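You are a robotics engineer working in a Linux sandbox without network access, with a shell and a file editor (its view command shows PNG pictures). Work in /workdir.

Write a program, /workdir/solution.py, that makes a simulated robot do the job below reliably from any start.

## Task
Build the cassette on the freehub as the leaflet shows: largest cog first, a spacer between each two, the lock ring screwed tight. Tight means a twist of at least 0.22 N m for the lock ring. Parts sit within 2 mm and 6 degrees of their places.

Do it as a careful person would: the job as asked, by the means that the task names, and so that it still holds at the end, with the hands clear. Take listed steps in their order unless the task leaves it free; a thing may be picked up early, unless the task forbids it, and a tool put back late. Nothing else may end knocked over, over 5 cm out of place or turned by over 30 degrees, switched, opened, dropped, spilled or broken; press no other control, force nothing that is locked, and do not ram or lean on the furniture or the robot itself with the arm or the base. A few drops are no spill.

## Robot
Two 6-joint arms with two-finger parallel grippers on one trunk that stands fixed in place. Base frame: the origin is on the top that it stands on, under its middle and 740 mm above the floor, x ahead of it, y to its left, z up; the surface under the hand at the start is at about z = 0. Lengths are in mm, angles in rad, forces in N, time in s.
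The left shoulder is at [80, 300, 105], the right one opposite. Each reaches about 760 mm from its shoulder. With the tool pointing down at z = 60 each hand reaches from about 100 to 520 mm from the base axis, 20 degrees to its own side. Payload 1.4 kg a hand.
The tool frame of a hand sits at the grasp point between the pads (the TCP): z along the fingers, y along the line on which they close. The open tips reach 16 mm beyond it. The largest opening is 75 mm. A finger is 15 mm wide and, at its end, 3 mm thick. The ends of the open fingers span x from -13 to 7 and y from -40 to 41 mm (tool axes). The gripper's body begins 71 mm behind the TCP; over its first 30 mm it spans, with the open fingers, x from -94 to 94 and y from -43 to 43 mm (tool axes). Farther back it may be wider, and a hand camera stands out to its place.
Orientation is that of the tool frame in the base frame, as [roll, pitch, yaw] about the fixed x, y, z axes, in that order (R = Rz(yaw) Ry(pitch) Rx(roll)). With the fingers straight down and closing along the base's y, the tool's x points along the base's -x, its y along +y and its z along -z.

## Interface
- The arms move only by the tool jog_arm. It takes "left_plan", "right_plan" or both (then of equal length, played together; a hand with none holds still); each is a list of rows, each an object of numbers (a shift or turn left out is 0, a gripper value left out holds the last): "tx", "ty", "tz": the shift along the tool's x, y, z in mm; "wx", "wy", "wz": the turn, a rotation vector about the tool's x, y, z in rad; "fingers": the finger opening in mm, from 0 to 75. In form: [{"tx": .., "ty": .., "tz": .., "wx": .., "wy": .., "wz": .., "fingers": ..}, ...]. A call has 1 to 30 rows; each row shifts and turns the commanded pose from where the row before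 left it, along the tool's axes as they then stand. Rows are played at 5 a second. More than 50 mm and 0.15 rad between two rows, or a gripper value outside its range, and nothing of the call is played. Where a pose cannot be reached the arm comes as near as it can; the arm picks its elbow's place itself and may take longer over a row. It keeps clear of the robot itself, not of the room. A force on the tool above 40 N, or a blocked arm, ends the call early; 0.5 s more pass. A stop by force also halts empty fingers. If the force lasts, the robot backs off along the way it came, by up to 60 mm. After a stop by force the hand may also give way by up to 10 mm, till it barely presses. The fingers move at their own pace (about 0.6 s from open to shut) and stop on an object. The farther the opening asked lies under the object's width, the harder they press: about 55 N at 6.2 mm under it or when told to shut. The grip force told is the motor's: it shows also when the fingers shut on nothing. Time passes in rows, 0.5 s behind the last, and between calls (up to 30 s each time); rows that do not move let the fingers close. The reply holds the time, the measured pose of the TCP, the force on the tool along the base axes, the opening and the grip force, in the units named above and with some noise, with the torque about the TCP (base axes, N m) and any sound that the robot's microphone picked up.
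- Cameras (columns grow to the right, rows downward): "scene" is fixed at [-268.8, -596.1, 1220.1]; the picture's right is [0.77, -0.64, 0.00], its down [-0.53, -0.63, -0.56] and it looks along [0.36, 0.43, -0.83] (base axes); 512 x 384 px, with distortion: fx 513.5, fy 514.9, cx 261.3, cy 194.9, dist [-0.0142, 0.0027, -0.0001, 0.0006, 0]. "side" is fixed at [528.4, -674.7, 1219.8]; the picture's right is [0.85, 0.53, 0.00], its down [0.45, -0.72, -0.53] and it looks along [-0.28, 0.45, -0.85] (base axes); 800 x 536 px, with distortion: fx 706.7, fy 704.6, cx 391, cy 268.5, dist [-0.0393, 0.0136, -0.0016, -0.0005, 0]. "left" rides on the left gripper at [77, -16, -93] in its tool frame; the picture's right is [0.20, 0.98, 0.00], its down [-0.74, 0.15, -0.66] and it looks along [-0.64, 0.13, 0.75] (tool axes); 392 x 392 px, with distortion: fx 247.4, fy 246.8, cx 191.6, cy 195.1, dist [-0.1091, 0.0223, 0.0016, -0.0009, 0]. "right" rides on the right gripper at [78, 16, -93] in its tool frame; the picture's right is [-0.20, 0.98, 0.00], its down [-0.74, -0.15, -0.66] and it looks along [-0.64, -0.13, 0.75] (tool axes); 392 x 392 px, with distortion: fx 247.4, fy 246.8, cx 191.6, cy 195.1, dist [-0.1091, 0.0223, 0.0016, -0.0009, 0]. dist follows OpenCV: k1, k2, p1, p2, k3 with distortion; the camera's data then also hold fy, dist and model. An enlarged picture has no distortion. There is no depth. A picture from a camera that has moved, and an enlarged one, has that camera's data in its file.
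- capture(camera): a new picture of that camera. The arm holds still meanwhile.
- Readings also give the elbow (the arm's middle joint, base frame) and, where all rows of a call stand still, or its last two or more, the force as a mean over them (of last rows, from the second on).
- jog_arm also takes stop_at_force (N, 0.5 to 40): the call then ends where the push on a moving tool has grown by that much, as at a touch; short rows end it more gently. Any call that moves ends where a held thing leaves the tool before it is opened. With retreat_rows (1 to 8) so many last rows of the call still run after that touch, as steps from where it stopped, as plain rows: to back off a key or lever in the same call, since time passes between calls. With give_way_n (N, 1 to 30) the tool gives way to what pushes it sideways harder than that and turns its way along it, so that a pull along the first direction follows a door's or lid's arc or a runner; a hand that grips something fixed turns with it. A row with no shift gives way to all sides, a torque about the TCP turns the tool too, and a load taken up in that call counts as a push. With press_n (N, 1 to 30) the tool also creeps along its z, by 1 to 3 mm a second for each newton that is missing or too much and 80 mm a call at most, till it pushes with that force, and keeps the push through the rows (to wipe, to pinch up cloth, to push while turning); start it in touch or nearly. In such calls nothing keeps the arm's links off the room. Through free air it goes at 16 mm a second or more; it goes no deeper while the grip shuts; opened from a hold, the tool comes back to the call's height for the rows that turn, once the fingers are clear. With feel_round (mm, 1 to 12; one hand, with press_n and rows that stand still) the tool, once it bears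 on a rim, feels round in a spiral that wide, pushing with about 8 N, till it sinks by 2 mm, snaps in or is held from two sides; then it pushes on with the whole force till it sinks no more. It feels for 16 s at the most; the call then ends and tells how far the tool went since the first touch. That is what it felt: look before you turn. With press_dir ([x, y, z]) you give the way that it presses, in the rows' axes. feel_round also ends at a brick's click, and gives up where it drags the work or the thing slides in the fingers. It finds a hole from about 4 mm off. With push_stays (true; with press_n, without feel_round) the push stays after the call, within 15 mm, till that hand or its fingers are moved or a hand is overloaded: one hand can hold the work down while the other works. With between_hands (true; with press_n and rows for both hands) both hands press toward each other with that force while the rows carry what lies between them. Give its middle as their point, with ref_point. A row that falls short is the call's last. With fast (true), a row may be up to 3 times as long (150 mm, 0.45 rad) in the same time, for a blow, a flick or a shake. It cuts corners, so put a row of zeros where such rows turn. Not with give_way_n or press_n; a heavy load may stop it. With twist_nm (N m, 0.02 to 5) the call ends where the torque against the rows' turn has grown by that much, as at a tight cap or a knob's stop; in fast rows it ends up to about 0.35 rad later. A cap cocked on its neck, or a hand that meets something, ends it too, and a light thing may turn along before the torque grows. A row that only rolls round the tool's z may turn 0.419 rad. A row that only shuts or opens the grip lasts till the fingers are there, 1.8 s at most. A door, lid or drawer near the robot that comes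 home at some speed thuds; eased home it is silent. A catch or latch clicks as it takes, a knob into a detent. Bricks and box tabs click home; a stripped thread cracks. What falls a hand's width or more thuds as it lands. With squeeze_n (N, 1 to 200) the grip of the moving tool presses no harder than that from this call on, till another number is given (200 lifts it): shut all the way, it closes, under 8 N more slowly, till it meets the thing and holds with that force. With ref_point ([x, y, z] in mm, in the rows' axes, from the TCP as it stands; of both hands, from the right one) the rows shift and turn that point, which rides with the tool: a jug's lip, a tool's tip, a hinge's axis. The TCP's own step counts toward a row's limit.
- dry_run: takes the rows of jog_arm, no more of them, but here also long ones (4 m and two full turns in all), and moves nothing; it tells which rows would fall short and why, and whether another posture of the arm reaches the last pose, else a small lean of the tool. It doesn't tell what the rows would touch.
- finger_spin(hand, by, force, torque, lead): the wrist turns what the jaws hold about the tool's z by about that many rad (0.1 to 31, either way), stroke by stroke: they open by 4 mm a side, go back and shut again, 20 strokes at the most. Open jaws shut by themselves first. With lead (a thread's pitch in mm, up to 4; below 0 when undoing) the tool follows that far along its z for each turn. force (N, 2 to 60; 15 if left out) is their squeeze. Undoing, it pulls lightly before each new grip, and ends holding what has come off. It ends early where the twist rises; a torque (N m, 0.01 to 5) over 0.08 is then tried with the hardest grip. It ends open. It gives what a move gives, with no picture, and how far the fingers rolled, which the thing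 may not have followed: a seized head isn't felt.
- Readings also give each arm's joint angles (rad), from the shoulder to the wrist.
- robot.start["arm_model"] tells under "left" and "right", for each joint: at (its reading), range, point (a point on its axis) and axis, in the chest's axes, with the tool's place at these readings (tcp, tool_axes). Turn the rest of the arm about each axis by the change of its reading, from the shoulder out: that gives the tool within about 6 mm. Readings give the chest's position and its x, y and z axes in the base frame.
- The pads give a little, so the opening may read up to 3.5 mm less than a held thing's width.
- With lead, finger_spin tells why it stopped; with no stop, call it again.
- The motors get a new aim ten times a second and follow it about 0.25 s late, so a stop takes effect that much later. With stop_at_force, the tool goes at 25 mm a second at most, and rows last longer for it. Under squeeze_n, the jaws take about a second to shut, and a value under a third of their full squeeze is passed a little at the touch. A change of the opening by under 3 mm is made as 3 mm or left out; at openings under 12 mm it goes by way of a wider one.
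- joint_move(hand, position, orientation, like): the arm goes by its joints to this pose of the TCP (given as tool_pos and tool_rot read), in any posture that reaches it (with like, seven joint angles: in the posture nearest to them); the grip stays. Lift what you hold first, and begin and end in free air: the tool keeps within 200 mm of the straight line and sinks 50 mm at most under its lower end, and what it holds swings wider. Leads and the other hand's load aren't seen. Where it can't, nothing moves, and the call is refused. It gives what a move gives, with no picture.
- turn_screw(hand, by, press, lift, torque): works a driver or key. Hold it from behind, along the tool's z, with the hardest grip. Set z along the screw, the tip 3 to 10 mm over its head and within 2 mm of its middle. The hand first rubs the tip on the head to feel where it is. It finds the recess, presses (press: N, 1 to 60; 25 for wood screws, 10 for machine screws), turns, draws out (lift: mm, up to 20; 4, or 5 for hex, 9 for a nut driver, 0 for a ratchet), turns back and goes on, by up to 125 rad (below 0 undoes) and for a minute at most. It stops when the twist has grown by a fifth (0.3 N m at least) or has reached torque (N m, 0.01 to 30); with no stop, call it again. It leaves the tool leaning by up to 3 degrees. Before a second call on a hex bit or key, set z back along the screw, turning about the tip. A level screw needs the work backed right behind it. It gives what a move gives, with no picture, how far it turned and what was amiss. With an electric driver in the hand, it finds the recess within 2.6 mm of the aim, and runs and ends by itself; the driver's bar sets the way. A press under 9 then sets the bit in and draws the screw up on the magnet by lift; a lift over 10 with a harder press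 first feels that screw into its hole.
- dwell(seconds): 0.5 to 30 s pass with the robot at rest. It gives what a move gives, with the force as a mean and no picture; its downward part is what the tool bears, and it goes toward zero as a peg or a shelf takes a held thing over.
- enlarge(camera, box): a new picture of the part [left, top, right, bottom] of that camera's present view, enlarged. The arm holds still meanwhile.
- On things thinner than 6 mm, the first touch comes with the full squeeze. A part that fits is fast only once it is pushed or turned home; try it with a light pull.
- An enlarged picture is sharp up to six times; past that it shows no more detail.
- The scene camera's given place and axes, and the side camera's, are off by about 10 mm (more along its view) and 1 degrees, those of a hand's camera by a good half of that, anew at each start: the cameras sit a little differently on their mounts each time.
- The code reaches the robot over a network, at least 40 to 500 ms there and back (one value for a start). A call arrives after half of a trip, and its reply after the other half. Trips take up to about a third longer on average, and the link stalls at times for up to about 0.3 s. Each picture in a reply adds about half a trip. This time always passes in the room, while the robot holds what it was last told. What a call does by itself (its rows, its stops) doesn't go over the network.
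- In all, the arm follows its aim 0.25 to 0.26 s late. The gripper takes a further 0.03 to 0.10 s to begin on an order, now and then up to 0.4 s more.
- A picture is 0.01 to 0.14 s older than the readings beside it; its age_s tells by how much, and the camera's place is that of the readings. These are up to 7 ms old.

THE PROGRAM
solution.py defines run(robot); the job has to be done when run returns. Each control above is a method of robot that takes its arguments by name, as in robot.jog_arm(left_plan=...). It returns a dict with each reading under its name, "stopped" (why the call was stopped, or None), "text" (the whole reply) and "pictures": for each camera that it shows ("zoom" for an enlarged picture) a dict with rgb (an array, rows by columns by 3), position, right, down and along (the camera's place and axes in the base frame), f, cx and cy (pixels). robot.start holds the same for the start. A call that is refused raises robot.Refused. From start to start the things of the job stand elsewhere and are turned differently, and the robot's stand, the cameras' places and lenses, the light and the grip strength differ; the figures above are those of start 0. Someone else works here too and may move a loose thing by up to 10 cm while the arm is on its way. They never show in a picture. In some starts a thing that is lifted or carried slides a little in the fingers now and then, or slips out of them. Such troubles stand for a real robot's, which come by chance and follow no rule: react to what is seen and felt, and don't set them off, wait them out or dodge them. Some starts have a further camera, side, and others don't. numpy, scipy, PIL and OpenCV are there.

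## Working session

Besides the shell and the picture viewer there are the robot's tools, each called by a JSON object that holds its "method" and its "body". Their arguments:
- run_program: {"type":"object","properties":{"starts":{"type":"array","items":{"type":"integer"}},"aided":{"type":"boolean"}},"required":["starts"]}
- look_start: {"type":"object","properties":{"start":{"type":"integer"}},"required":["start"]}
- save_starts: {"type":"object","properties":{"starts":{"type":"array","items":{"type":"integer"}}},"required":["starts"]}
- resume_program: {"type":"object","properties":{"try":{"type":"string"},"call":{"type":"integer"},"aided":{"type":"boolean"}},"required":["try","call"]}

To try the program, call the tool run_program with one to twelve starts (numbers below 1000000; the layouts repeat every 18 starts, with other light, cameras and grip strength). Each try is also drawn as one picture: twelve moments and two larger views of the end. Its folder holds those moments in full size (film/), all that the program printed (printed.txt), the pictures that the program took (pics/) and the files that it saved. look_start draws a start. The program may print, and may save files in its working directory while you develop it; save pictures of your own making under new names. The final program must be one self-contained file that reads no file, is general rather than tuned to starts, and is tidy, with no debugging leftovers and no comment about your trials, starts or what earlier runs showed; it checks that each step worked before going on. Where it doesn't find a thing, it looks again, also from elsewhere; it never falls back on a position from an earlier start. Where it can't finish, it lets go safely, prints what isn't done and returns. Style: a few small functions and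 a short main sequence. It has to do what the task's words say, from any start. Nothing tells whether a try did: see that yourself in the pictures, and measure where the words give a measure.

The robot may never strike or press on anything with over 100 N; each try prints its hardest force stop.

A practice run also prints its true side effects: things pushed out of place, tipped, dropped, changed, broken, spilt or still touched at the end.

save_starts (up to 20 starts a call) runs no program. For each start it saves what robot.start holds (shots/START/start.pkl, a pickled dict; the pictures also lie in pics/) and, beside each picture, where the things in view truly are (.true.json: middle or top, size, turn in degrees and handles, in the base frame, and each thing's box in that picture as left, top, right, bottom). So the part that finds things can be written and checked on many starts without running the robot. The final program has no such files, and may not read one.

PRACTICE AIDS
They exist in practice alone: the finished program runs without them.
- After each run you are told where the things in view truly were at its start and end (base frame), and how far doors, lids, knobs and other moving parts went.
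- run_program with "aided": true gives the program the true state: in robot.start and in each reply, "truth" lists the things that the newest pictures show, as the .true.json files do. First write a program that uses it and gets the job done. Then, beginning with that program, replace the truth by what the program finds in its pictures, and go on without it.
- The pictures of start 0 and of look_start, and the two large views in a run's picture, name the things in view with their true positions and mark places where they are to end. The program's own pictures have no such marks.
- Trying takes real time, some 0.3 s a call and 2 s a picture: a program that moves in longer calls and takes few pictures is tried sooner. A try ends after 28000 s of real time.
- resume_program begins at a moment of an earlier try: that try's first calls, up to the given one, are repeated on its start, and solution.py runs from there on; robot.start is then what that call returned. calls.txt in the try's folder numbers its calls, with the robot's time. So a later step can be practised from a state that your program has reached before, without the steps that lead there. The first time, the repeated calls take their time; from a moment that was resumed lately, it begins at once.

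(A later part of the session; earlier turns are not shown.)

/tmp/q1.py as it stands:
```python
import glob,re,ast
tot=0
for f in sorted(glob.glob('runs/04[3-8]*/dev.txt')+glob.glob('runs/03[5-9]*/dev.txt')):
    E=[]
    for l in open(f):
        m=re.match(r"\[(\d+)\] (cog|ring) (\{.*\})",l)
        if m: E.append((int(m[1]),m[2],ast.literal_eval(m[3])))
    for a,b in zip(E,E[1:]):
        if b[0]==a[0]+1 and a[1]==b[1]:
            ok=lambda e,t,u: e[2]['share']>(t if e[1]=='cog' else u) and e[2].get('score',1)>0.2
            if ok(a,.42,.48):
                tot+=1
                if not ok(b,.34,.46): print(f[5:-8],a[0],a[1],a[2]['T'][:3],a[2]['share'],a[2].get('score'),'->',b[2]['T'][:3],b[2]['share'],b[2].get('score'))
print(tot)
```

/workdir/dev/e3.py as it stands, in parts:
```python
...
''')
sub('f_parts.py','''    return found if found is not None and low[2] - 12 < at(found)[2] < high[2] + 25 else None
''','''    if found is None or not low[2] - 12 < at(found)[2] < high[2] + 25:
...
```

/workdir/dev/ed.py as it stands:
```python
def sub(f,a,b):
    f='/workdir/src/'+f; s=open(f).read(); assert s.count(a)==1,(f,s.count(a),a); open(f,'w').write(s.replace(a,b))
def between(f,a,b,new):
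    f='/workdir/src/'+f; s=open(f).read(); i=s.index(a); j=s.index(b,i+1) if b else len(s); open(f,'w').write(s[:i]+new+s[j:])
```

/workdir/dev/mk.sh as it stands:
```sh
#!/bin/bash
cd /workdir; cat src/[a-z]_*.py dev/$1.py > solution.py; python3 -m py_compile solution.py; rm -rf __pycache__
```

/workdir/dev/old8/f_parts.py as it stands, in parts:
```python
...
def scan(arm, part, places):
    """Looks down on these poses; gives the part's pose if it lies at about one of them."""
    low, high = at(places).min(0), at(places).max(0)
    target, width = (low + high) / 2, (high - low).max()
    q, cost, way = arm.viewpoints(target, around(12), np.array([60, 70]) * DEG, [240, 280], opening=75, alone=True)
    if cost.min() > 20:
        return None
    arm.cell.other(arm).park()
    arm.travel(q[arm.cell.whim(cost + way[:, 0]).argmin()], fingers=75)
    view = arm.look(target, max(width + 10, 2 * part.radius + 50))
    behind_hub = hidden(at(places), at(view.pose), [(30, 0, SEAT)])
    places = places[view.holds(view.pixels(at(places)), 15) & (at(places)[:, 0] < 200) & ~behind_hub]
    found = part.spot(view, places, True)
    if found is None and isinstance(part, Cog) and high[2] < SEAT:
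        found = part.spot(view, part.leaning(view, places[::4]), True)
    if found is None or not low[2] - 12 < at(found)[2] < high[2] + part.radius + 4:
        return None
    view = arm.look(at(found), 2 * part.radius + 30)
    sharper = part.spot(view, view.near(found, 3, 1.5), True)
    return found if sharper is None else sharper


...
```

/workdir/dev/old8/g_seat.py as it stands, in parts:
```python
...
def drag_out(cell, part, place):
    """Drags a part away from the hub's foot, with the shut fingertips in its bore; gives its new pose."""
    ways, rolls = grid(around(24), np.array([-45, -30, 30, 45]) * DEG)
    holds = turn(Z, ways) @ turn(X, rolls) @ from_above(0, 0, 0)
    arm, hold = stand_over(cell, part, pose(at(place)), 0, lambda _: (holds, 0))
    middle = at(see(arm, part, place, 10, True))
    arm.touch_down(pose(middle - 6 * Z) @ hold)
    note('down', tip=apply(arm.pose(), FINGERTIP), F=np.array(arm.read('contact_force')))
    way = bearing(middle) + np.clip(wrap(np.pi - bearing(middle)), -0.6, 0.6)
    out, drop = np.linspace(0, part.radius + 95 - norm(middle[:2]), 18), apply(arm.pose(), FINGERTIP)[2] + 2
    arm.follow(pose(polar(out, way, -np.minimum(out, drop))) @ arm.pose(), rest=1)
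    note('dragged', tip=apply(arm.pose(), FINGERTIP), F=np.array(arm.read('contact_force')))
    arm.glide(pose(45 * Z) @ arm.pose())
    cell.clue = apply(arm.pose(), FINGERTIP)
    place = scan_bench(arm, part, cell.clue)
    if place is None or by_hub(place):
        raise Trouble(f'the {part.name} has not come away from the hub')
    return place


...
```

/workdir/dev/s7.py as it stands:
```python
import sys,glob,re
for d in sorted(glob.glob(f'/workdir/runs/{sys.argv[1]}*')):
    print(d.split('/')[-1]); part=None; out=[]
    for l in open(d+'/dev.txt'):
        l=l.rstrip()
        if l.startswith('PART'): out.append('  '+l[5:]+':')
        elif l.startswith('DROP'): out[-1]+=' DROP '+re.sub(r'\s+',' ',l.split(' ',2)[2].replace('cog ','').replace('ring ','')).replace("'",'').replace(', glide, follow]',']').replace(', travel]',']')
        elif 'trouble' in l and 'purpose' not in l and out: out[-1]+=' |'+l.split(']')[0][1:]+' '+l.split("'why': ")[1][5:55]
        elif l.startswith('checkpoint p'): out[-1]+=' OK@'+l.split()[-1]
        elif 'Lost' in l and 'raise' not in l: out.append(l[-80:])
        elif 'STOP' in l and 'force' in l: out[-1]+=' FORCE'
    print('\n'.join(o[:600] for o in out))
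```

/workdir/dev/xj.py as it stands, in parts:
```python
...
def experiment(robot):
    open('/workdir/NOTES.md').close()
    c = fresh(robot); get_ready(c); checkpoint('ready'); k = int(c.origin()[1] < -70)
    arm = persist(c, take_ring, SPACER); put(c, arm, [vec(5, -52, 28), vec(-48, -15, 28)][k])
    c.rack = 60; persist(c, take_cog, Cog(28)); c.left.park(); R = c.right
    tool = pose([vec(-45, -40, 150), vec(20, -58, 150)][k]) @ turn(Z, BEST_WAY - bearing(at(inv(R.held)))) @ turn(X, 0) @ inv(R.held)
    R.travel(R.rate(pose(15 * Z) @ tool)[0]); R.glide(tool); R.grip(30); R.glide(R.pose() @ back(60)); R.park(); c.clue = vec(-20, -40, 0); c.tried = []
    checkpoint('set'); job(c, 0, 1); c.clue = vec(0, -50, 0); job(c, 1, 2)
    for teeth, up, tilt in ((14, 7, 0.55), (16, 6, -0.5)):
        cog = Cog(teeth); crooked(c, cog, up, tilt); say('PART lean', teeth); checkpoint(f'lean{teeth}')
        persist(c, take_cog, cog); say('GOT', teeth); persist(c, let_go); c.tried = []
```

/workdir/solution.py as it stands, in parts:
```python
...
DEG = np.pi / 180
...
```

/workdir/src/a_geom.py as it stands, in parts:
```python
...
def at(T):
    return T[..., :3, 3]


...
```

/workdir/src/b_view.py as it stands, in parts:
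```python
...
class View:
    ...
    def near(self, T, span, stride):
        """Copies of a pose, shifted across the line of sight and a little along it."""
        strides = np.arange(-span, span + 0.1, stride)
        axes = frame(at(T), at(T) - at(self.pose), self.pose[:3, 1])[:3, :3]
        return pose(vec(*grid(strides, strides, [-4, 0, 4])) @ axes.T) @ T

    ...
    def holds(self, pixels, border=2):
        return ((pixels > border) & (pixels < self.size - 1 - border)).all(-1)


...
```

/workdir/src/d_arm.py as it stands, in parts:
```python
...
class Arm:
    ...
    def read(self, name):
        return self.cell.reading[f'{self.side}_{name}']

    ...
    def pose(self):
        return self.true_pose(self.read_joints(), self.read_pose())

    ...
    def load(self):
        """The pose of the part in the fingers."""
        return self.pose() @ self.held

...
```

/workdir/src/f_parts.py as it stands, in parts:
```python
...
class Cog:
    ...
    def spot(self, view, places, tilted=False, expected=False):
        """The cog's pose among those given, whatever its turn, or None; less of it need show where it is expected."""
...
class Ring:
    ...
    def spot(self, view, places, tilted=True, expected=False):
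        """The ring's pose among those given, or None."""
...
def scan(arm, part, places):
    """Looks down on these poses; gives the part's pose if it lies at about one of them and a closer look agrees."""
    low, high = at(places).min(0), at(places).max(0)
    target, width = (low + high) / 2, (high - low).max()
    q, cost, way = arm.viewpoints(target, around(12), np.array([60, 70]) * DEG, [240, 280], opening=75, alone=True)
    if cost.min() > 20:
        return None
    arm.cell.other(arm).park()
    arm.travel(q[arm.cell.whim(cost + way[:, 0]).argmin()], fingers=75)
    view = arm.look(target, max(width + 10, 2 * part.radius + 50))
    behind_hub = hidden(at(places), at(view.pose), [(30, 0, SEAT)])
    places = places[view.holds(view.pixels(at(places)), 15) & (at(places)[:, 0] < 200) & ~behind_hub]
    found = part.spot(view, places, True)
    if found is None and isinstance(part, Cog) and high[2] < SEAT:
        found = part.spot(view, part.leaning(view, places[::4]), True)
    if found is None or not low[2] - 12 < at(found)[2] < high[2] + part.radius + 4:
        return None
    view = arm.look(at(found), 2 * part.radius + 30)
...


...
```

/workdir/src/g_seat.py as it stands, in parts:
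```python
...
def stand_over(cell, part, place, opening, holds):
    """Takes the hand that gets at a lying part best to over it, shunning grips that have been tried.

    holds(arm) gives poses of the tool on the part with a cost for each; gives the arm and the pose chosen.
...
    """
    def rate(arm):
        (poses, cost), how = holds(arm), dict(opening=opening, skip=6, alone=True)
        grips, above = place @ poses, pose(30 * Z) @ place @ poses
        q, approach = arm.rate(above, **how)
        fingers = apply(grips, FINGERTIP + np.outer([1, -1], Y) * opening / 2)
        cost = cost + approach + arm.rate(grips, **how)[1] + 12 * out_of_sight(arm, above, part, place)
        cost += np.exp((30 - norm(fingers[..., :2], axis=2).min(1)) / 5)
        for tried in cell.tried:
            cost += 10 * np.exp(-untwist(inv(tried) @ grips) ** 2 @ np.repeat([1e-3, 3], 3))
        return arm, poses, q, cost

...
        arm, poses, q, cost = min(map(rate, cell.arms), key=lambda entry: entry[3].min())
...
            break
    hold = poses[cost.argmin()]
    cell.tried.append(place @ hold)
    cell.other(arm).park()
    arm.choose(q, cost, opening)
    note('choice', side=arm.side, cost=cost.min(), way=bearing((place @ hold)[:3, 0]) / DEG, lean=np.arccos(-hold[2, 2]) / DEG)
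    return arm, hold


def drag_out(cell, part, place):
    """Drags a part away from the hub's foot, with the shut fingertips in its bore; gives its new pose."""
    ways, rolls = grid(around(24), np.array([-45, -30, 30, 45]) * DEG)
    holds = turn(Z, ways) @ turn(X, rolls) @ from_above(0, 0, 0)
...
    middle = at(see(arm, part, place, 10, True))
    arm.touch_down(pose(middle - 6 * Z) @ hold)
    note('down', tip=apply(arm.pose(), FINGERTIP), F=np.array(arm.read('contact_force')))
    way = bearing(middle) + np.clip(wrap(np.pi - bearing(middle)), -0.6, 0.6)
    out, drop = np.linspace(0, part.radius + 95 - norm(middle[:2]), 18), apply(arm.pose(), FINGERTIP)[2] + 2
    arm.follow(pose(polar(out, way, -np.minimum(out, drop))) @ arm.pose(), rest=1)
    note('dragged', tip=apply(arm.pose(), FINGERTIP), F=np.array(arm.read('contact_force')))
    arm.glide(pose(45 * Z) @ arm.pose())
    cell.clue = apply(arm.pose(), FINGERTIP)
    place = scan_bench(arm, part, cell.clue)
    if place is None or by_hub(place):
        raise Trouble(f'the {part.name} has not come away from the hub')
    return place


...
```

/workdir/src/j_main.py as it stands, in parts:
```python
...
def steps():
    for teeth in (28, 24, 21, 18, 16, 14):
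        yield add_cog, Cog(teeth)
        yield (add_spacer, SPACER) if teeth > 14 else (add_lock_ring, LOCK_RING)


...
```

```bash
cd /workdir && cp -r src dev/old8 && cat > /tmp/e4.py <<'EOF'
exec(open('dev/ed.py').read())
sub('f_parts.py',"""    sharper = part.spot(view, view.near(found, 3, 1.5), True)
    return found if sharper is None else sharper
""","""    return part.spot(view, view.near(found, 3, 1.5), True, expected=True)
""")
sub('f_parts.py',"""gives the part's pose if it lies at about one of them.\"\"\"""","""gives the part's pose if it lies at about one of them and a closer look agrees.\"\"\"""")
sub('g_seat.py',"""    holds(arm) gives poses of the tool on the part with a cost for each; gives the arm and the pose chosen.
""","""    holds(arm) gives poses of the tool on the part with a cost for each; gives the arm and the pose chosen.
    The wide berth given to the leaflet is narrowed only as far as is needed to get at the part.
""")
sub('g_seat.py',"""    arm, poses, q, cost = min(map(rate, cell.arms), key=lambda entry: entry[3].min())
""","""    for cell.leaflet in cell.leaflet + np.arange(0, 61, 15):
        arm, poses, q, cost = min(map(rate, cell.arms), key=lambda entry: entry[3].min())
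        if cost.min() < 60:
            break
""")
sub('g_seat.py',"""    arm, hold = stand_over(cell, part, pose(at(place)), 0, lambda _: (holds, 0))
""","""    arm, hold = stand_over(cell, part, pose(at(place)), 0, lambda _: (holds, -8 * abs(holds[:, :3, 2] @ place[:3, 2])))
""")
EOF
python3 /tmp/e4.py; sed -n '/PART 10/,/PART 11/p' runs/048_start504/dev.txt | grep -v "share': 0\.[0-2]" | cut -c1-150 | head -32; sed -n '/PART 0/,/PART 1 /p' runs/048_start517/dev.txt | cut -c1-150 | head -30
```

```text
PART 10 14T cog
[934] cog {'teeth': 14, 'T': [48.2, 343.3, 39.1, 71.9, 67.2, -66.7], 'share': 0.57}
[935] cog {'teeth': 14, 'T': [47.8, 343.4, 39.5, 71.7, 67.4, -66.6], 'share': 0.61}
[935] choice {'cost': 0.04}
[941] shut {'w': 1.1, 'name': '14T cog'}
DROP 14T cog left [-10. 193. 201.] tilt 82 ['hand_over', 'show_cog', 'choose', 'travel']
[945] SOUND ['heard: thud']
[947] trouble {'why': 'dropped on purpose'}
[974] cog {'teeth': 14, 'T': [191.0, 145.0, 3.1, -6.4, 9.0, -19.4], 'share': 0.36}
[974] cog {'teeth': 14, 'T': [165.1, 157.3, 29.7, 12.9, 24.0, 99.8], 'share': 0.34}
[976] cog {'teeth': 14, 'T': [198.9, 170.8, 14.4, 8.9, 14.4, 8.1], 'share': 0.5}
[977] cog {'teeth': 14, 'T': [202.7, 171.2, 9.9, 21.3, 3.2, 105.3], 'share': 0.32}
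[977] trouble {'why': 'no room for the left arm'}
[982] cog {'teeth': 14, 'T': [196.0, 162.0, 13.8, 2.3, 10.6, 83.2], 'share': 0.33}
[982] cog {'teeth': 14, 'T': [188.4, 165.5, 18.4, 44.4, 22.5, 102.5], 'share': 0.42}
[983] cog {'teeth': 14, 'T': [182.7, 164.4, 20.2, 76.5, 13.4, 129.0], 'share': 0.33}
[983] choice {'cost': 6.52}
[992] shut {'w': 0.0, 'name': '14T cog'}
[992] trouble {'why': 'the left hand did not get hold of the 14T cog'}
[1000] cog {'teeth': 14, 'T': [190.8, 168.8, 16.4, -11.7, 20.2, -107.1], 'share': 0.39}
[1000] cog {'teeth': 14, 'T': [173.1, 107.4, 17.7, 47.1, 31.0, 115.4], 'share': 0.3}
[1019] cog {'teeth': 14, 'T': [190.8, 143.0, 2.2, -0.5, 13.9, 53.4], 'share': 0.33}
[1021] cog {'teeth': 14, 'T': [190.6, 178.1, 1.9, -16.6, 17.6, -108.6], 'share': 0.33}
[1021] cog {'teeth': 14, 'T': [50.6, 294.3, 30.8, 22.3, -126.6, 102.2], 'share': 0.33}
[1024] cog {'teeth': 14, 'T': [166.7, -70.9, 44.2, 54.8, -96.5, -57.0], 'share': 0.31}
[1034] cog {'teeth': 14, 'T': [12.6, 49.2, 14.1, -4.4, 19.7, 72.9], 'share': 0.34}
[1040] cog {'teeth': 14, 'T': [194.1, -160.2, 32.7, -60.0, -70.9, -8.4], 'share': 0.47}
[1041] cog {'teeth': 14, 'T': [195.0, -160.1, 33.3, -101.0, 3.0, 69.6], 'share': 0.3}
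[1041] choice {'cost': 0.27}
[1050] shut {'w': 0.0, 'name': '14T cog'}
[1050] trouble {'why': 'the right hand did not get hold of the 14T cog'}
[1057] cog {'teeth': 14, 'T': [194.4, -145.4, 12.2, 2.1, 19.3, -167.1], 'share': 0.3}
PART 0 28T cog
[61] cog {'teeth': 28, 'T': [51.0, 292.0, 66.5, 71.7, 70.9, -67.9], 'share': 0.74}
[62] cog {'teeth': 28, 'T': [50.9, 292.1, 66.3, 71.6, 71.0, -67.8], 'share': 0.77}
[62] choice {'cost': 0.17}
[67] shut {'w': 1.6, 'name': '28T cog'}
DROP 28T cog left [ 37. 292. 124.] tilt 87 ['take_cog', 'take_standing', 'glide', 'follow']
[72] trouble {'why': 'dropped on purpose'}
[78] cog {'teeth': 28, 'T': [-39.4, 269.0, 14.9, -8.5, -9.0, 93.0], 'share': 0.68}
[79] cog {'teeth': 28, 'T': [-39.3, 269.0, 14.9, -8.5, -8.9, 93.0], 'share': 0.86}
[81] choice {'side': 'left', 'cost': 95.99, 'way': -119.46, 'lean': 0.0}
[82] cog {'teeth': 28, 'T': [-41.3, 270.7, 13.6, -8.7, -8.8, 93.3], 'share': 0.79}
[86] bears {'lead': [-7.19, -5.76, -35.42], 'F': [1.2, -0.8, 1.7], 'push': 28}
[88] trouble {'why': 'something is in the way of the left hand'}
[94] cog {'teeth': 28, 'T': [-41.3, 269.2, 15.2, -8.3, -8.3, 92.9], 'share': 0.99}
[95] cog {'teeth': 28, 'T': [-41.1, 269.0, 14.8, -8.3, -8.5, 92.9], 'share': 0.96}
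[96] choice {'side': 'left', 'cost': 117.7, 'way': -119.51, 'lean': 0.0}
[97] cog {'teeth': 28, 'T': [-41.5, 270.7, 13.5, -8.6, -8.8, 93.3], 'share': 0.78}
[101] bears {'lead': [-2.34, -4.19, -34.09], 'F': [0.0, -0.5, 0.8], 'push': 28}
[103] trouble {'why': 'something is in the way of the left hand'}
[109] cog {'teeth': 28, 'T': [-41.8, 270.1, 15.4, -8.1, -8.8, 93.4], 'share': 0.98}
[110] cog {'teeth': 28, 'T': [-41.8, 270.1, 15.2, -8.2, -8.7, 93.3], 'share': 0.94}
[111] choice {'side': 'left', 'cost': 115.62, 'way': 148.05, 'lean': 14.0}
[112] cog {'teeth': 28, 'T': [-39.5, 270.9, 14.0, -8.4, -8.7, 93.1], 'share': 0.82}
[114] down {'tip': [14.21, 34.76, -4.98], 'F': [-0.5, -1.7, 0.6]}
[115] shut {'w': 42.7, 'name': '28T cog'}
[119] cog {'teeth': 28, 'T': [-13.0, -8.5, 180.7, -25.0, 18.9, 77.6], 'share': 0.7}
[119] choice {'cost': 0.02}
[127] shut {'w': 1.6, 'name': '28T cog'}
[131] tip {'T': [0.1, -0.0, 69.6, -0.0, 0.0, -0.0], 'share': 0.19}
[133] cog {'teeth': 28, 'T': [-0.4, -10.3, 154.7, -9.3, 11.7, 69.4], 'share': 0.72}
```

```bash
cd /workdir && sed -i 's/if not ok(b,.34,.46)/if ok(b,.34,.46) and not ok(b,.5,.52)/' /tmp/q1.py && python3 /tmp/q1.py; sed -n '/PART 10/,/PART 11/p' runs/048_start504/dev.txt | grep  "share': 0\.[5-9]" | cut -c1-150 | sed -n 3,8p
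```

```text
044_start221 327 cog [47.4, 346.4, 36.6] 0.47 None -> [46.5, 343.4, 38.5] 0.45 None
048_start507 860 cog [-147.2, 165.2, 5.3] 0.73 None -> [-147.0, 165.2, 4.8] 0.48 None
048_start512 432 cog [-131.7, 53.6, 2.9] 0.54 None -> [-131.7, 53.8, 2.3] 0.44 None
048_start517 287 cog [-121.9, -18.0, 2.0] 0.48 None -> [-121.9, -17.9, 1.3] 0.49 None
048_start518 110 cog [-95.3, -41.4, 2.9] 0.47 None -> [-95.1, -41.4, 2.7] 0.48 None
434
[976] cog {'teeth': 14, 'T': [198.9, 170.8, 14.4, 8.9, 14.4, 8.1], 'share': 0.5}
[1118] cog {'teeth': 14, 'T': [-154.0, 207.6, 4.7, 0.1, 0.4, 20.3], 'share': 0.98}
[1119] cog {'teeth': 14, 'T': [-154.0, 207.8, 4.5, 0.2, 0.3, 20.3], 'share': 0.55}
[1121] cog {'teeth': 14, 'T': [-151.9, 211.0, 2.0, 0.5, 0.3, 20.7], 'share': 0.58}
[1131] cog {'teeth': 14, 'T': [-13.8, 84.5, 189.0, -28.9, 12.5, 48.0], 'share': 0.64}
[1145] cog {'teeth': 14, 'T': [-1.7, -11.9, 163.2, -11.6, 4.6, 29.2], 'share': 0.69}
```

```bash
cd /workdir && python3 - <<'EOF'
exec(open('dev/ed.py').read())
sub('f_parts.py',"view.near(found, 3, 1.5), True, expected=True)","view.near(found, 3, 1.5), True)")
sub('g_seat.py',"lean=np.arccos(-hold[2, 2]) / DEG","lean=np.arccos(min(-hold[2, 2], 1)) / DEG, leaflet=float(cell.leaflet)")
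EOF
python3 dev/final.py && cp solution.py dev/final_v3.py && dev/mk.sh xe
```

```text
lines 1464 longer than 120: 0
```

{"method": "run_program", "body": {"starts": [522,523,526,535]}}

```text
start 522: the program ran to its end; ended at 2463 s after 1132 calls; force stops 1, the hardest at 44 N; side effects: none; picture: runs/049_start522/film.png
truly, at the start (base frame, mm): twenty-eight tooth cog middle [290.0, 241.0, 64.0], turned 89.0 degrees; cog spacer middle [226.0, -251.0, 17.0], turned -93.0 degrees; twenty-four tooth cog middle [290.0, 143.0, 57.0], turned 90.0 degrees; cog spacer middle [214.0, -327.0, 17.0], turned -90.0 degrees; twenty-one tooth cog middle [290.0, 343.0, 50.0], turned 90.0 degrees; cog spacer middle [220.0, -400.0, 17.0], turned -90.0 degrees; eighteen tooth cog middle [289.0, 95.0, 44.0], turned 0.0 degrees; cog spacer middle [308.0, -262.0, 14.0], turned -87.0 degrees; sixteen tooth cog middle [289.0, 195.0, 40.0], turned 0.0 degrees; cog spacer middle [309.0, -338.0, 14.0], turned -90.0 degrees; fourteen tooth cog middle [288.0, 295.0, 36.0], turned 0.0 degrees; lock ring middle [310.0, -400.0, 20.0], turned -90.0 degrees; leaflet middle [508.0, -45.0, 133.0], turned -92.0 degrees; small enamel tin middle [580.0, 530.0, 36.0], turned -110.0 degrees; enamel mug middle [580.0, -630.0, 40.0], turned -76.0 degrees
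truly, at the end (base frame, mm): twenty-eight tooth cog middle [239.0, -50.0, 93.0], turned -170.0 degrees; cog spacer middle [241.0, -50.0, 107.0], turned -130.0 degrees; twenty-four tooth cog middle [240.0, -51.0, 99.0], turned -11.0 degrees; cog spacer middle [240.0, -49.0, 101.0], turned 125.0 degrees; twenty-one tooth cog middle [240.0, -50.0, 104.0], turned -130.0 degrees; cog spacer middle [240.0, -50.0, 118.0], turned -18.0 degrees; eighteen tooth cog middle [240.0, -50.0, 109.0], turned -172.0 degrees; cog spacer middle [240.0, -50.0, 96.0], turned -104.0 degrees; sixteen tooth cog middle [240.0, -51.0, 115.0], turned -51.0 degrees; cog spacer middle [240.0, -50.0, 112.0], turned 26.0 degrees; fourteen tooth cog middle [240.0, -50.0, 121.0], turned -50.0 degrees; lock ring middle [240.0, -50.0, 127.0], turned 67.0 degrees; leaflet middle [508.0, -45.0, 133.0], turned -92.0 degrees; small enamel tin middle [580.0, 530.0, 36.0], turned -110.0 degrees; enamel mug middle [580.0, -630.0, 40.0], turned -76.0 degrees
dropped on purpose; trying again
dropped on purpose; trying again
dropped on purpose; trying again
dropped on purpose; trying again
the right arm: stopped in row 1 (right hand): the force on the tool passed its limit at 44 N (the readings are from after the stop); the commanded pose is now the measured one; trying again
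dropped on purpose; trying again
dropped on purpose; trying again
dropped on purpose; trying again
the right hand did not get hold of the spacer; trying again
dropped on purpose; trying again
dropped on purpose; trying again
dropped on purpose; trying again
dropped on purpose; trying again
dropped on purpose; trying again
DONE 1132 2462.5

start 523: the program ran to its end; ended at 2942 s after 1349 calls; force stops 0; side effects: cs cog24 was dropped, not set down; cs cog21 was dropped, not set down; picture: runs/049_start523/film.png
truly, at the start (base frame, mm): twenty-eight tooth cog middle [340.0, 343.0, 65.0], turned 90.0 degrees; cog spacer middle [268.0, -160.0, 14.0], turned -89.0 degrees; twenty-four tooth cog middle [340.0, 243.0, 57.0], turned 90.0 degrees; cog spacer middle [265.0, -234.0, 14.0], turned -94.0 degrees; twenty-one tooth cog middle [340.0, 443.0, 50.0], turned 90.0 degrees; cog spacer middle [270.0, -300.0, 17.0], turned -90.0 degrees; eighteen tooth cog middle [339.0, 195.0, 44.0], turned 0.0 degrees; cog spacer middle [362.0, -150.0, 17.0], turned -87.0 degrees; sixteen tooth cog middle [339.0, 295.0, 40.0], turned 0.0 degrees; cog spacer middle [360.0, -225.0, 17.0], turned -90.0 degrees; fourteen tooth cog middle [338.0, 395.0, 36.0], turned 0.0 degrees; lock ring middle [360.0, -300.0, 20.0], turned -90.0 degrees; leaflet middle [559.0, 13.0, 133.0], turned -96.0 degrees; enamel mug middle [630.0, -530.0, 40.0], turned -76.0 degrees; small enamel tin middle [630.0, 630.0, 36.0], turned -110.0 degrees
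truly, at the end (base frame, mm): twenty-eight tooth cog middle [290.0, 51.0, 93.0], turned 71.0 degrees; cog spacer middle [290.0, 50.0, 107.0], turned -117.0 degrees; twenty-four tooth cog middle [290.0, 51.0, 99.0], turned -170.0 degrees; cog spacer middle [290.0, 50.0, 112.0], turned -152.0 degrees; twenty-one tooth cog middle [290.0, 50.0, 104.0], turned 30.0 degrees; cog spacer middle [291.0, 50.0, 101.0], turned 50.0 degrees; eighteen tooth cog middle [290.0, 50.0, 110.0], turned -170.0 degrees; cog spacer middle [290.0, 50.0, 96.0], turned -121.0 degrees; sixteen tooth cog middle [290.0, 50.0, 115.0], turned -11.0 degrees; cog spacer middle [290.0, 50.0, 118.0], turned 169.0 degrees; fourteen tooth cog middle [290.0, 50.0, 121.0], turned -89.0 degrees; lock ring middle [290.0, 50.0, 127.0], turned -71.0 degrees; leaflet middle [568.0, 11.0, 133.0], turned -94.0 degrees; enamel mug middle [630.0, -530.0, 40.0], turned -76.0 degrees
dropped on purpose; trying again
the right arm: the 28T cog slipped out; trying again
the right arm: the 28T cog slipped out; trying again
dropped on purpose; trying again
dropped on purpose; trying again
the right arm: the 24T cog slipped out; trying again
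dropped on purpose; trying again
dropped on purpose; trying again
the right arm: the 21T cog slipped out; trying again
dropped on purpose; trying again
dropped on purpose; trying again
dropped on purpose; trying again
dropped on purpose; trying again
the right camera does not see the spacer; trying again
dropped on purpose; trying again
dropped on purpose; trying again
dropped on purpose; trying again
the right camera does not see the lock ring; trying again
the right camera does not see the lock ring; trying again
DONE 1349 2942.2

start 526: the program ran to its end; ended at 2496 s after 1112 calls; force stops 1, the hardest at 40 N; side effects: none; picture: runs/049_start526/film.png
truly, at the start (base frame, mm): twenty-eight tooth cog middle [340.0, 293.0, 65.0], turned 90.0 degrees; cog spacer middle [269.0, -213.0, 14.0], turned -81.0 degrees; twenty-four tooth cog middle [340.0, 193.0, 57.0], turned 90.0 degrees; cog spacer middle [270.0, -275.0, 17.0], turned -90.0 degrees; twenty-one tooth cog middle [340.0, 393.0, 50.0], turned 90.0 degrees; cog spacer middle [268.0, -339.0, 14.0], turned -88.0 degrees; eighteen tooth cog middle [339.0, 145.0, 44.0], turned 0.0 degrees; cog spacer middle [360.0, -200.0, 17.0], turned -104.0 degrees; sixteen tooth cog middle [339.0, 245.0, 40.0], turned 0.0 degrees; cog spacer middle [360.0, -275.0, 17.0], turned -90.0 degrees; fourteen tooth cog middle [338.0, 345.0, 36.0], turned 0.0 degrees; lock ring middle [364.0, -349.0, 20.0], turned -89.0 degrees; leaflet middle [535.0, -74.0, 133.0], turned -91.0 degrees; enamel mug middle [630.0, -580.0, 40.0], turned -76.0 degrees; small enamel tin middle [630.0, 580.0, 36.0], turned -110.0 degrees
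truly, at the end (base frame, mm): twenty-eight tooth cog middle [290.0, 0.0, 93.0], turned -127.0 degrees; cog spacer middle [290.0, 0.0, 107.0], turned -111.0 degrees; twenty-four tooth cog middle [290.0, 0.0, 99.0], turned 32.0 degrees; cog spacer middle [290.0, 0.0, 118.0], turned 3.0 degrees; twenty-one tooth cog middle [290.0, 0.0, 104.0], turned -130.0 degrees; cog spacer middle [290.0, 0.0, 112.0], turned 53.0 degrees; eighteen tooth cog middle [290.0, -1.0, 110.0], turned -170.0 degrees; cog spacer middle [290.0, 0.0, 96.0], turned 87.0 degrees; sixteen tooth cog middle [289.0, 0.0, 115.0], turned -170.0 degrees; cog spacer middle [290.0, 0.0, 101.0], turned -73.0 degrees; fourteen tooth cog middle [290.0, -1.0, 121.0], turned -132.0 degrees; lock ring middle [290.0, 0.0, 127.0], turned 12.0 degrees; leaflet middle [535.0, -74.0, 133.0], turned -91.0 degrees; enamel mug middle [630.0, -580.0, 40.0], turned -76.0 degrees; small enamel tin middle [630.0, 580.0, 36.0], turned -110.0 degrees
dropped on purpose; trying again
dropped on purpose; trying again
dropped on purpose; trying again
dropped on purpose; trying again
the left arm: the spacer slipped out; trying again
dropped on purpose; trying again
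dropped on purpose; trying again
dropped on purpose; trying again
dropped on purpose; trying again
dropped on purpose; trying again
dropped on purpose; trying again
dropped on purpose; trying again
dropped on purpose; trying again
the right camera does not see the lock ring; trying again
DONE 1112 2495.6

start 535: the program ran to its end; ended at 942 s after 390 calls; force stops 0; side effects: cs cog24 on the floor; picture: runs/049_start535/film.png
truly, at the start (base frame, mm): twenty-eight tooth cog middle [290.0, 343.0, 65.0], turned 90.0 degrees; cog spacer middle [220.0, -150.0, 17.0], turned -90.0 degrees; twenty-four tooth cog middle [290.0, 243.0, 57.0], turned 90.0 degrees; cog spacer middle [220.0, -225.0, 17.0], turned -90.0 degrees; twenty-one tooth cog middle [290.0, 443.0, 50.0], turned 90.0 degrees; cog spacer middle [217.0, -298.0, 17.0], turned -84.0 degrees; eighteen tooth cog middle [289.0, 195.0, 44.0], turned 0.0 degrees; cog spacer middle [304.0, -142.0, 15.0], turned -92.0 degrees; sixteen tooth cog middle [289.0, 295.0, 40.0], turned 0.0 degrees; cog spacer middle [312.0, -215.0, 14.0], turned -84.0 degrees; fourteen tooth cog middle [288.0, 395.0, 36.0], turned 0.0 degrees; lock ring middle [310.0, -300.0, 20.0], turned -90.0 degrees; enamel mug middle [580.0, -530.0, 40.0], turned -76.0 degrees; leaflet middle [541.0, -11.0, 133.0], turned -91.0 degrees; small enamel tin middle [580.0, 630.0, 36.0], turned -110.0 degrees
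truly, at the end (base frame, mm): twenty-eight tooth cog middle [240.0, 51.0, 93.0], turned 69.0 degrees; cog spacer middle [220.0, -150.0, 17.0], turned -90.0 degrees; twenty-four tooth cog middle [-2819.0, -825.0, -739.0], turned -18.0 degrees; cog spacer middle [220.0, -225.0, 17.0], turned -90.0 degrees; twenty-one tooth cog middle [290.0, 443.0, 50.0], turned 90.0 degrees; cog spacer middle [217.0, -298.0, 17.0], turned -84.0 degrees; eighteen tooth cog middle [289.0, 195.0, 44.0], turned 0.0 degrees; cog spacer middle [300.0, -134.0, 13.0], turned -81.0 degrees; sixteen tooth cog middle [289.0, 295.0, 40.0], turned 0.0 degrees; cog spacer middle [240.0, 50.0, 96.0], turned -107.0 degrees; fourteen tooth cog middle [288.0, 395.0, 36.0], turned 0.0 degrees; lock ring middle [310.0, -300.0, 20.0], turned -90.0 degrees; leaflet middle [541.0, -11.0, 133.0], turned -91.0 degrees; small enamel tin middle [580.0, 630.0, 36.0], turned -110.0 degrees
dropped on purpose; trying again
dropped on purpose; trying again
the right hand did not get hold of the spacer; trying again
dropped on purpose; trying again
FAILED Lost('the 24T cog is nowhere to be seen')
```

```bash
cd /workdir; python3 dev/s7.py 049 | sed 's/experiment, //; s/add_cog, //; s/take_cog, //; s/add_spacer, //; s/hand_over, //; s/hook_spacer, //' | grep -v "^  [0-9]* spacer" | cut -c1-200; sed -n '/PART 2 /,/PART 3 /p;/PART 4 /,/PART 5 /p' runs/049_start523/dev.txt | grep -v "share': 0\.[0-2]\|choice\| tip " | cut -c1-140
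```

```text
049_start522
  0 28T cog: DROP right [ 2. 2. 131.] tilt 12 [thread_cog] OK@129
  2 24T cog: DROP left [-64. 89. 191.] tilt 90 [show_cog, choose] OK@273
  4 21T cog: DROP left [-15. 393. 147.] tilt 87 [show_cog, choose] OK@415
  6 18T cog: DROP right [ 2. -6. 160.] tilt 11 [thread_cog] OK@542
  8 16T cog: DROP left [-13. 244. 105.] tilt 90 [take_standing] OK@726
  10 14T cog: DROP left [ 7. 253. 154.] tilt 87 [show_cog, choose] OK@861
  11 lock ring: DROP right [ 5. 8. 155.] tilt 3 [start_thread, bring_ring] OK@1131
049_start523
  0 28T cog: DROP left [-58. 291. 143.] tilt 87 [take_standing] |100 right arm: the 28T cog slipped out'} |141 right arm: the 28T cog slipped out'} OK@185
  2 24T cog: DROP left [-12. 194. 110.] tilt 87 [take_standing] |319 right arm: the 24T cog slipped out'} OK@410
  4 21T cog: DROP right [-48. -21. 189.] tilt 52 [persist, thread_cog] |547 right arm: the 21T cog slipped out'} OK@609
  6 18T cog: DROP left [ 47. 147. 60.] tilt 89 [take_standing] OK@751
  8 16T cog: DROP left [-62. 105. 173.] tilt 82 [show_cog, choose] OK@898
  10 14T cog: DROP right [-35. -10. 197.] tilt 48 [persist, thread_cog] OK@1140
  11 lock ring: DROP right [ 30. -94. 172.] tilt 10 [add_lock_ring, start_thread, bring_ring] |1175 right camera does not see the lock ring'} |1187 right camera does not see the lock ring'} OK@1348
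049_start526
  0 28T cog: DROP right [ 0. 3. 136.] tilt 12 [thread_cog, settle] OK@134
  2 24T cog: DROP left [-71. 131. 147.] tilt 90 [show_cog, choose] OK@288
  4 21T cog: DROP right [ 1. 4. 139.] tilt 12 [thread_cog] OK@483
  6 18T cog: DROP right [-78. -1. 195.] tilt 73 [persist, thread_cog] OK@660
  8 16T cog: DROP left [-60. 54. 182.] tilt 73 [show_cog, choose] OK@794
  10 14T cog: DROP left [ 45. 343. 51.] tilt 89 [take_standing] OK@915
  11 lock ring: DROP right [ 71. -352. 59.] tilt 2 [add_lock_ring, start_thread, bring_ring] |952 right camera does not see the lock ring'} OK@1111
049_start535
  0 28T cog: DROP right [ -5. -34. 191.] tilt 39 [persist, thread_cog] OK@136
  2 24T cog: DROP left [ 0. 193. 158.] tilt 88 [take_standing]
<run_path>.Lost: the 24T cog is nowhere to be seen
PART 2 24T cog
[262] cog {'teeth': 24, 'T': [49.9, 193.5, 57.5, 90.7, -23.9, 23.1], 'share': 0.58}
[263] cog {'teeth': 24, 'T': [50.0, 193.2, 57.6, 71.1, 71.6, -67.7], 'share': 0.65}
[267] shut {'w': 1.5, 'name': '24T cog'}
DROP 24T cog left [-12. 194. 110.] tilt 87 ['take_cog', 'take_standing', 'glide', 'follow']
[272] trouble {'why': 'dropped on purpose'}
[299] cog {'teeth': 24, 'T': [-91.6, 80.2, 2.3, 0.8, -0.2, 143.7], 'share': 0.84}
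[300] cog {'teeth': 24, 'T': [-91.5, 80.2, 1.9, -0.0, 0.5, -96.3], 'share': 0.78}
[302] cog {'teeth': 24, 'T': [-92.2, 81.4, -0.2, -0.0, 0.5, -96.1], 'share': 0.78}
[307] bears {'lead': [-0.23, -1.4, -12.02], 'F': [-0.2, 5.1, 19.8], 'push': 11}
[307] down {'tip': [-31.47, 12.71, -1.13], 'F': [-0.2, 5.1, 19.8]}
[308] shut {'w': 34.7, 'name': '24T cog'}
[312] cog {'teeth': 24, 'T': [-61.9, -9.4, 178.8, -28.1, 2.0, 8.1], 'share': 0.64}
[318] STOP jog_arm stopped in row 2 (left hand): the held thing left the tool; the commanded pose is now the 
[319] trouble {'why': 'the right arm: the 24T cog slipped out'}
[323] SOUND ['heard: thud']
[331] cog {'teeth': 24, 'T': [-125.7, -28.7, 2.1, -0.6, -0.0, -158.5], 'share': 0.46}
[332] cog {'teeth': 24, 'T': [-125.6, -28.6, 2.1, 0.0, 0.3, -38.3], 'share': 0.41}
[351] cog {'teeth': 24, 'T': [-125.4, -27.6, 2.9, 0.9, 0.4, 81.4], 'share': 0.48}
[352] cog {'teeth': 24, 'T': [-125.4, -27.7, 2.3, -0.5, 0.5, -158.5], 'share': 0.48}
[356] cog {'teeth': 24, 'T': [-126.8, -27.1, 0.0, -0.6, 0.5, -38.2], 'share': 0.79}
[364] bears {'lead': [-1.1, -6.24, -12.53], 'F': [-0.4, 2.9, 4.9], 'push': 11}
[364] down {'tip': [-32.57, -2.95, -0.05], 'F': [-0.4, 2.9, 4.9]}
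[365] shut {'w': 33.7, 'name': '24T cog'}
[369] cog {'teeth': 24, 'T': [-65.6, -82.8, 187.0, 28.3, -4.3, 18.6], 'share': 0.66}
[374] shut {'w': 1.5, 'name': '24T cog'}
[381] cog {'teeth': 24, 'T': [-80.6, -44.1, 204.1, 127.5, -53.4, -76.7], 'share': 0.73}
[390] shut {'w': 1.5, 'name': '24T cog'}
[397] cog {'teeth': 24, 'T': [-0.1, -11.6, 163.4, -9.0, 9.1, 69.8], 'share': 0.63}
[400] cog {'teeth': 24, 'T': [1.8, 1.4, 143.0, -3.4, -17.2, -168.9], 'share': 0.74}
[401] above {'miss': 0.44, 'held': [-1.8, 0.6, 39.9, -89.8, 12.3, 13.2]}
[405] sink {'name': '24T cog', 'place': [1.22, -0.59, 128.81], 'F': [0.7, -0.6, 1.5]}
[407] laid {'tip': [-9.02, -43.13, 105.43], 'F': [-0.1, 0.5, 1.0]}
[410] seated {'name': '24T cog', 'dz': -0.1, 'share': 0.73}
rows 5
checkpoint p3 410
PART 3 spacer
PART 4 21T cog
[479] cog {'teeth': 21, 'T': [50.8, 392.4, 53.6, 90.2, -24.3, 23.4], 'share': 0.72}
[480] cog {'teeth': 21, 'T': [50.6, 392.3, 53.8, 71.2, 71.2, -67.7], 'share': 0.75}
[487] shut {'w': 1.5, 'name': '21T cog'}
[493] cog {'teeth': 21, 'T': [-78.9, -38.9, 201.1, 18.5, -117.5, -9.9], 'share': 0.75}
[498] shut {'w': 1.5, 'name': '21T cog'}
DROP 21T cog right [-48. -21. 189.] tilt 52 ['persist', 'add_cog', 'thread_cog', 'travel']
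[507] trouble {'why': 'dropped on purpose'}
[518] cog {'teeth': 21, 'T': [-72.0, -32.4, 6.0, 0.7, -3.9, -4.9], 'share': 0.89}
[519] cog {'teeth': 21, 'T': [-71.9, -32.4, 5.3, -3.9, -2.9, 115.1], 'share': 0.74}
[522] cog {'teeth': 21, 'T': [-69.0, -30.9, 4.5, 0.5, -4.0, -4.3], 'share': 0.82}
[529] bears {'lead': [-4.08, 5.52, -8.92], 'F': [-2.0, -0.7, 5.4], 'push': 11}
[529] down {'tip': [-67.68, -30.8, 0.74], 'F': [-2.0, -0.7, 5.4]}
[530] dragged {'tip': [-117.64, -25.35, 0.39], 'F': [2.5, 1.4, 3.4]}
[533] cog {'teeth': 21, 'T': [-111.3, -27.7, 2.3, -0.6, 0.4, -125.5], 'share': 0.82}
[534] cog {'teeth': 21, 'T': [-111.2, -27.5, 2.2, 0.7, 0.3, 114.5], 'share': 0.77}
[538] cog {'teeth': 21, 'T': [-111.0, -27.4, 0.5, 0.2, 0.6, 114.4], 'share': 0.69}
[543] bears {'lead': [-2.19, -1.64, -11.46], 'F': [0.5, 2.4, 10.5], 'push': 11}
[543] down {'tip': [-23.56, -18.83, -1.31], 'F': [0.5, 2.4, 10.5]}
[544] shut {'w': 27.4, 'name': '21T cog'}
[546] STOP jog_arm stopped in row 10 (right hand): the held thing left the tool; the commanded pose is now th
[547] trouble {'why': 'the right arm: the 21T cog slipped out'}
[554] cog {'teeth': 21, 'T': [-106.4, -42.1, 2.0, -0.5, 0.1, -93.7], 'share': 0.77}
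[555] cog {'teeth': 21, 'T': [-106.1, -42.0, 1.7, 0.2, 0.2, 146.4], 'share': 0.77}
[558] cog {'teeth': 21, 'T': [-106.3, -40.6, 0.3, -0.3, 0.2, 26.2], 'share': 0.66}
[563] bears {'lead': [0.65, 1.37, -11.51], 'F': [-2.4, -2.3, 11.1], 'push': 11}
[563] down {'tip': [-2.66, -31.11, -1.59], 'F': [-2.4, -2.3, 11.1]}
[564] shut {'w': 27.5, 'name': '21T cog'}
[568] cog {'teeth': 21, 'T': [-63.4, -85.6, 177.3, 15.6, 29.9, -115.7], 'share': 0.6}
[576] shut {'w': 1.5, 'name': '21T cog'}
[583] cog {'teeth': 21, 'T': [-83.1, -43.9, 201.4, -70.0, -101.5, 42.5], 'share': 0.76}
[588] shut {'w': 1.5, 'name': '21T cog'}
[595] cog {'teeth': 21, 'T': [4.2, -14.0, 166.1, -11.6, 4.6, 29.7], 'share': 0.62}
[598] cog {'teeth': 21, 'T': [1.6, 1.4, 142.4, -11.0, 5.4, 30.3], 'share': 0.67}
[600] above {'miss': 0.59, 'held': [-3.1, -0.7, 31.1, -35.2, -106.0, -105.7]}
[604] sink {'name': '21T cog', 'place': [0.83, -1.74, 125.72], 'F': [1.4, 1.6, 1.7]}
[606] laid {'tip': [-10.01, -36.03, 113.13], 'F': [0.6, 0.3, 1.0]}
[609] seated {'name': '21T cog', 'dz': -0.08, 'share': 0.69}
rows 36
checkpoint p5 609
PART 5 spacer
```

```bash
cd /workdir && sed -n '/PART 5 /,/PART 7 /p' runs/049_start523/dev.txt | grep -v "share': 0\.[0-2]" | cut -c1-150 | head -64; python3 - <<'EOF'
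import pickle,numpy as np
np.set_printoptions(precision=0,suppress=True)
for n,side,st,F,pos,sent,q in pickle.load(open('runs/049_start523/trace.pkl','rb')):
    if 609<n<760 and (np.linalg.norm(F)>12 or np.linalg.norm(np.array(pos)-sent)>22): print(n,side,st[-3:],np.array(F),np.array(pos)-[290,50,0],sent-pos)
EOF
```

```text
PART 5 spacer
[612] ring {'T': [-24.5, -288.6, 11.1, -2.3, -11.8, 1.0], 'score': 0.89, 'share': 0.83}
[613] ring {'T': [-24.3, -288.9, 11.3, -0.2, -10.3, 0.1], 'score': 0.89, 'share': 0.88}
[614] choice {'side': 'right', 'cost': 9.78, 'way': -86.72, 'lean': 18.0, 'leaflet': 120.0}
[617] ring {'T': [-25.1, -285.3, 12.4, -0.9, -10.6, -0.1], 'score': 0.53, 'share': 0.9}
[621] down {'lift': 1.0, 'off': [0.02, 0.18, -0.13], 'F': [1.0, -0.6, 0.5]}
[622] felt {'excess': 3.9}
[628] ring {'T': [-25.0, -285.0, 12.1, -0.7, -10.6, 0.2], 'score': 0.52, 'share': 0.89}
[632] down {'lift': 2.5, 'off': [0.97, 0.37, 0.2], 'F': [-0.8, 0.8, 0.5]}
[633] felt {'excess': -1.0}
[634] shut {'w': 41.7, 'name': 'spacer'}
DROP spacer right [ -27. -285.   40.] tilt 10 ['take_ring', 'lift', 'glide', 'follow']
[638] trouble {'why': 'dropped on purpose'}
[644] ring {'T': [-21.2, -210.4, 11.5, -5.3, -9.4, -0.6], 'score': 0.92, 'share': 0.86}
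[645] ring {'T': [-20.2, -209.8, 10.3, -4.4, -9.6, -0.3], 'score': 0.92, 'share': 0.95}
[646] choice {'side': 'right', 'cost': 8.6, 'way': -87.69, 'lean': 18.0, 'leaflet': 120.0}
[650] ring {'T': [-19.7, -206.2, 10.9, -4.2, -9.5, -0.4], 'score': 0.62, 'share': 0.89}
[656] down {'lift': 1.0, 'off': [0.04, -0.58, -1.29], 'F': [0.2, -0.3, 0.0]}
[657] felt {'excess': -1.3}
[658] shut {'w': 41.5, 'name': 'spacer'}
[661] ring {'T': [6.1, 17.9, 161.4, 10.5, -3.6, -32.5], 'score': 0.98, 'share': 0.92}
[662] tip {'T': [0.2, 2.7, 70.2, 0.0, 0.0, -0.0], 'share': 0.64}
[664] ring {'T': [-0.2, 4.1, 146.8, 7.5, -5.3, 0.2], 'score': 0.99, 'share': 0.87}
[666] above {'miss': 0.52, 'held': [4.5, -1.2, 12.2, 78.4, -146.1, -14.3]}
[667] hook {'place': [-1.04, 0.7, 126.78], 'F': [-1.89, -1.13, 0.7]}
[668] hook {'place': [-1.12, -0.2, 123.63], 'F': [-3.13, -0.15, 4.0]}
[669] hook {'place': [-1.23, 1.01, 118.95], 'F': [2.58, -0.82, -1.9]}
[670] sink {'name': 'spacer', 'place': [1.59, 3.28, 110.67], 'F': [-1.6, -3.0, -1.2]}
[673] tip {'T': [1.1, 1.1, 70.0, -0.0, 0.0, 0.0], 'share': 0.67}
[673] seated {'name': 'spacer', 'dz': 0.09, 'share': 0.86}
rows 0
checkpoint p6 673
PART 6 18T cog
[679] cog {'teeth': 18, 'T': [48.6, 146.9, 44.5, 88.0, -24.5, 25.5], 'share': 0.57}
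[680] cog {'teeth': 18, 'T': [48.9, 147.1, 44.9, 88.1, -25.0, 25.2], 'share': 0.63}
[680] choice {'cost': 0.07}
[685] shut {'w': 1.2, 'name': '18T cog'}
DROP 18T cog left [ 47. 147.  60.] tilt 89 ['take_cog', 'take_standing', 'glide', 'follow']
[689] trouble {'why': 'dropped on purpose'}
[701] cog {'teeth': 18, 'T': [48.9, 149.2, 44.3, 63.5, 72.4, -75.7], 'share': 0.55}
[702] cog {'teeth': 18, 'T': [49.1, 149.4, 44.7, 63.3, 71.5, -75.8], 'share': 0.69}
[702] choice {'cost': 0.07}
[707] shut {'w': 1.4, 'name': '18T cog'}
[714] cog {'teeth': 18, 'T': [-82.4, -40.7, 208.1, 128.5, -51.2, -75.3], 'share': 0.7}
[714] choice {'cost': 0.02}
[720] shut {'w': 1.4, 'name': '18T cog'}
[725] tip {'T': [0.6, -0.2, 69.4, 0.0, 0.0, -0.0], 'share': 0.71}
[727] cog {'teeth': 18, 'T': [-1.7, -13.0, 167.8, -10.1, 8.6, 69.9], 'share': 0.59}
[730] cog {'teeth': 18, 'T': [2.2, 2.2, 143.9, -3.2, -18.1, -169.0], 'share': 0.68}
[742] above {'miss': 0.35, 'held': [0.2, 0.9, 32.1, -89.2, 12.4, 13.4]}
[746] sink {'name': '18T cog', 'place': [1.19, -0.43, 127.98], 'F': [-0.4, -0.4, 2.9]}
[748] laid {'tip': [-5.13, -31.64, 114.91], 'F': [0.0, 0.5, 1.3]}
[751] tip {'T': [3.4, 1.9, 67.4, -0.0, -0.0, -0.0], 'share': 0.81}
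[751] seated {'name': '18T cog', 'dz': -0.08, 'share': 0.74}
rows 0
checkpoint p7 751
PART 7 spacer
677 left ['along_rack', 'travel', 'play'] [ 1. -1.  1.] [ -8. 245. 128.] [ 29. -15.  -8.]
699 left ['along_rack', 'travel', 'play'] [ 1. -0.  1.] [ -9. 251. 127.] [ 29. -21.  -7.]
712 right ['show_cog', 'travel', 'play'] [1. 0. 0.] [ -42. -137.  244.] [-24.  17.  12.]
715 right ['choose', 'travel', 'play'] [ 2. -0.  2.] [ -94. -127.  277.] [-10.  13. -33.]
```

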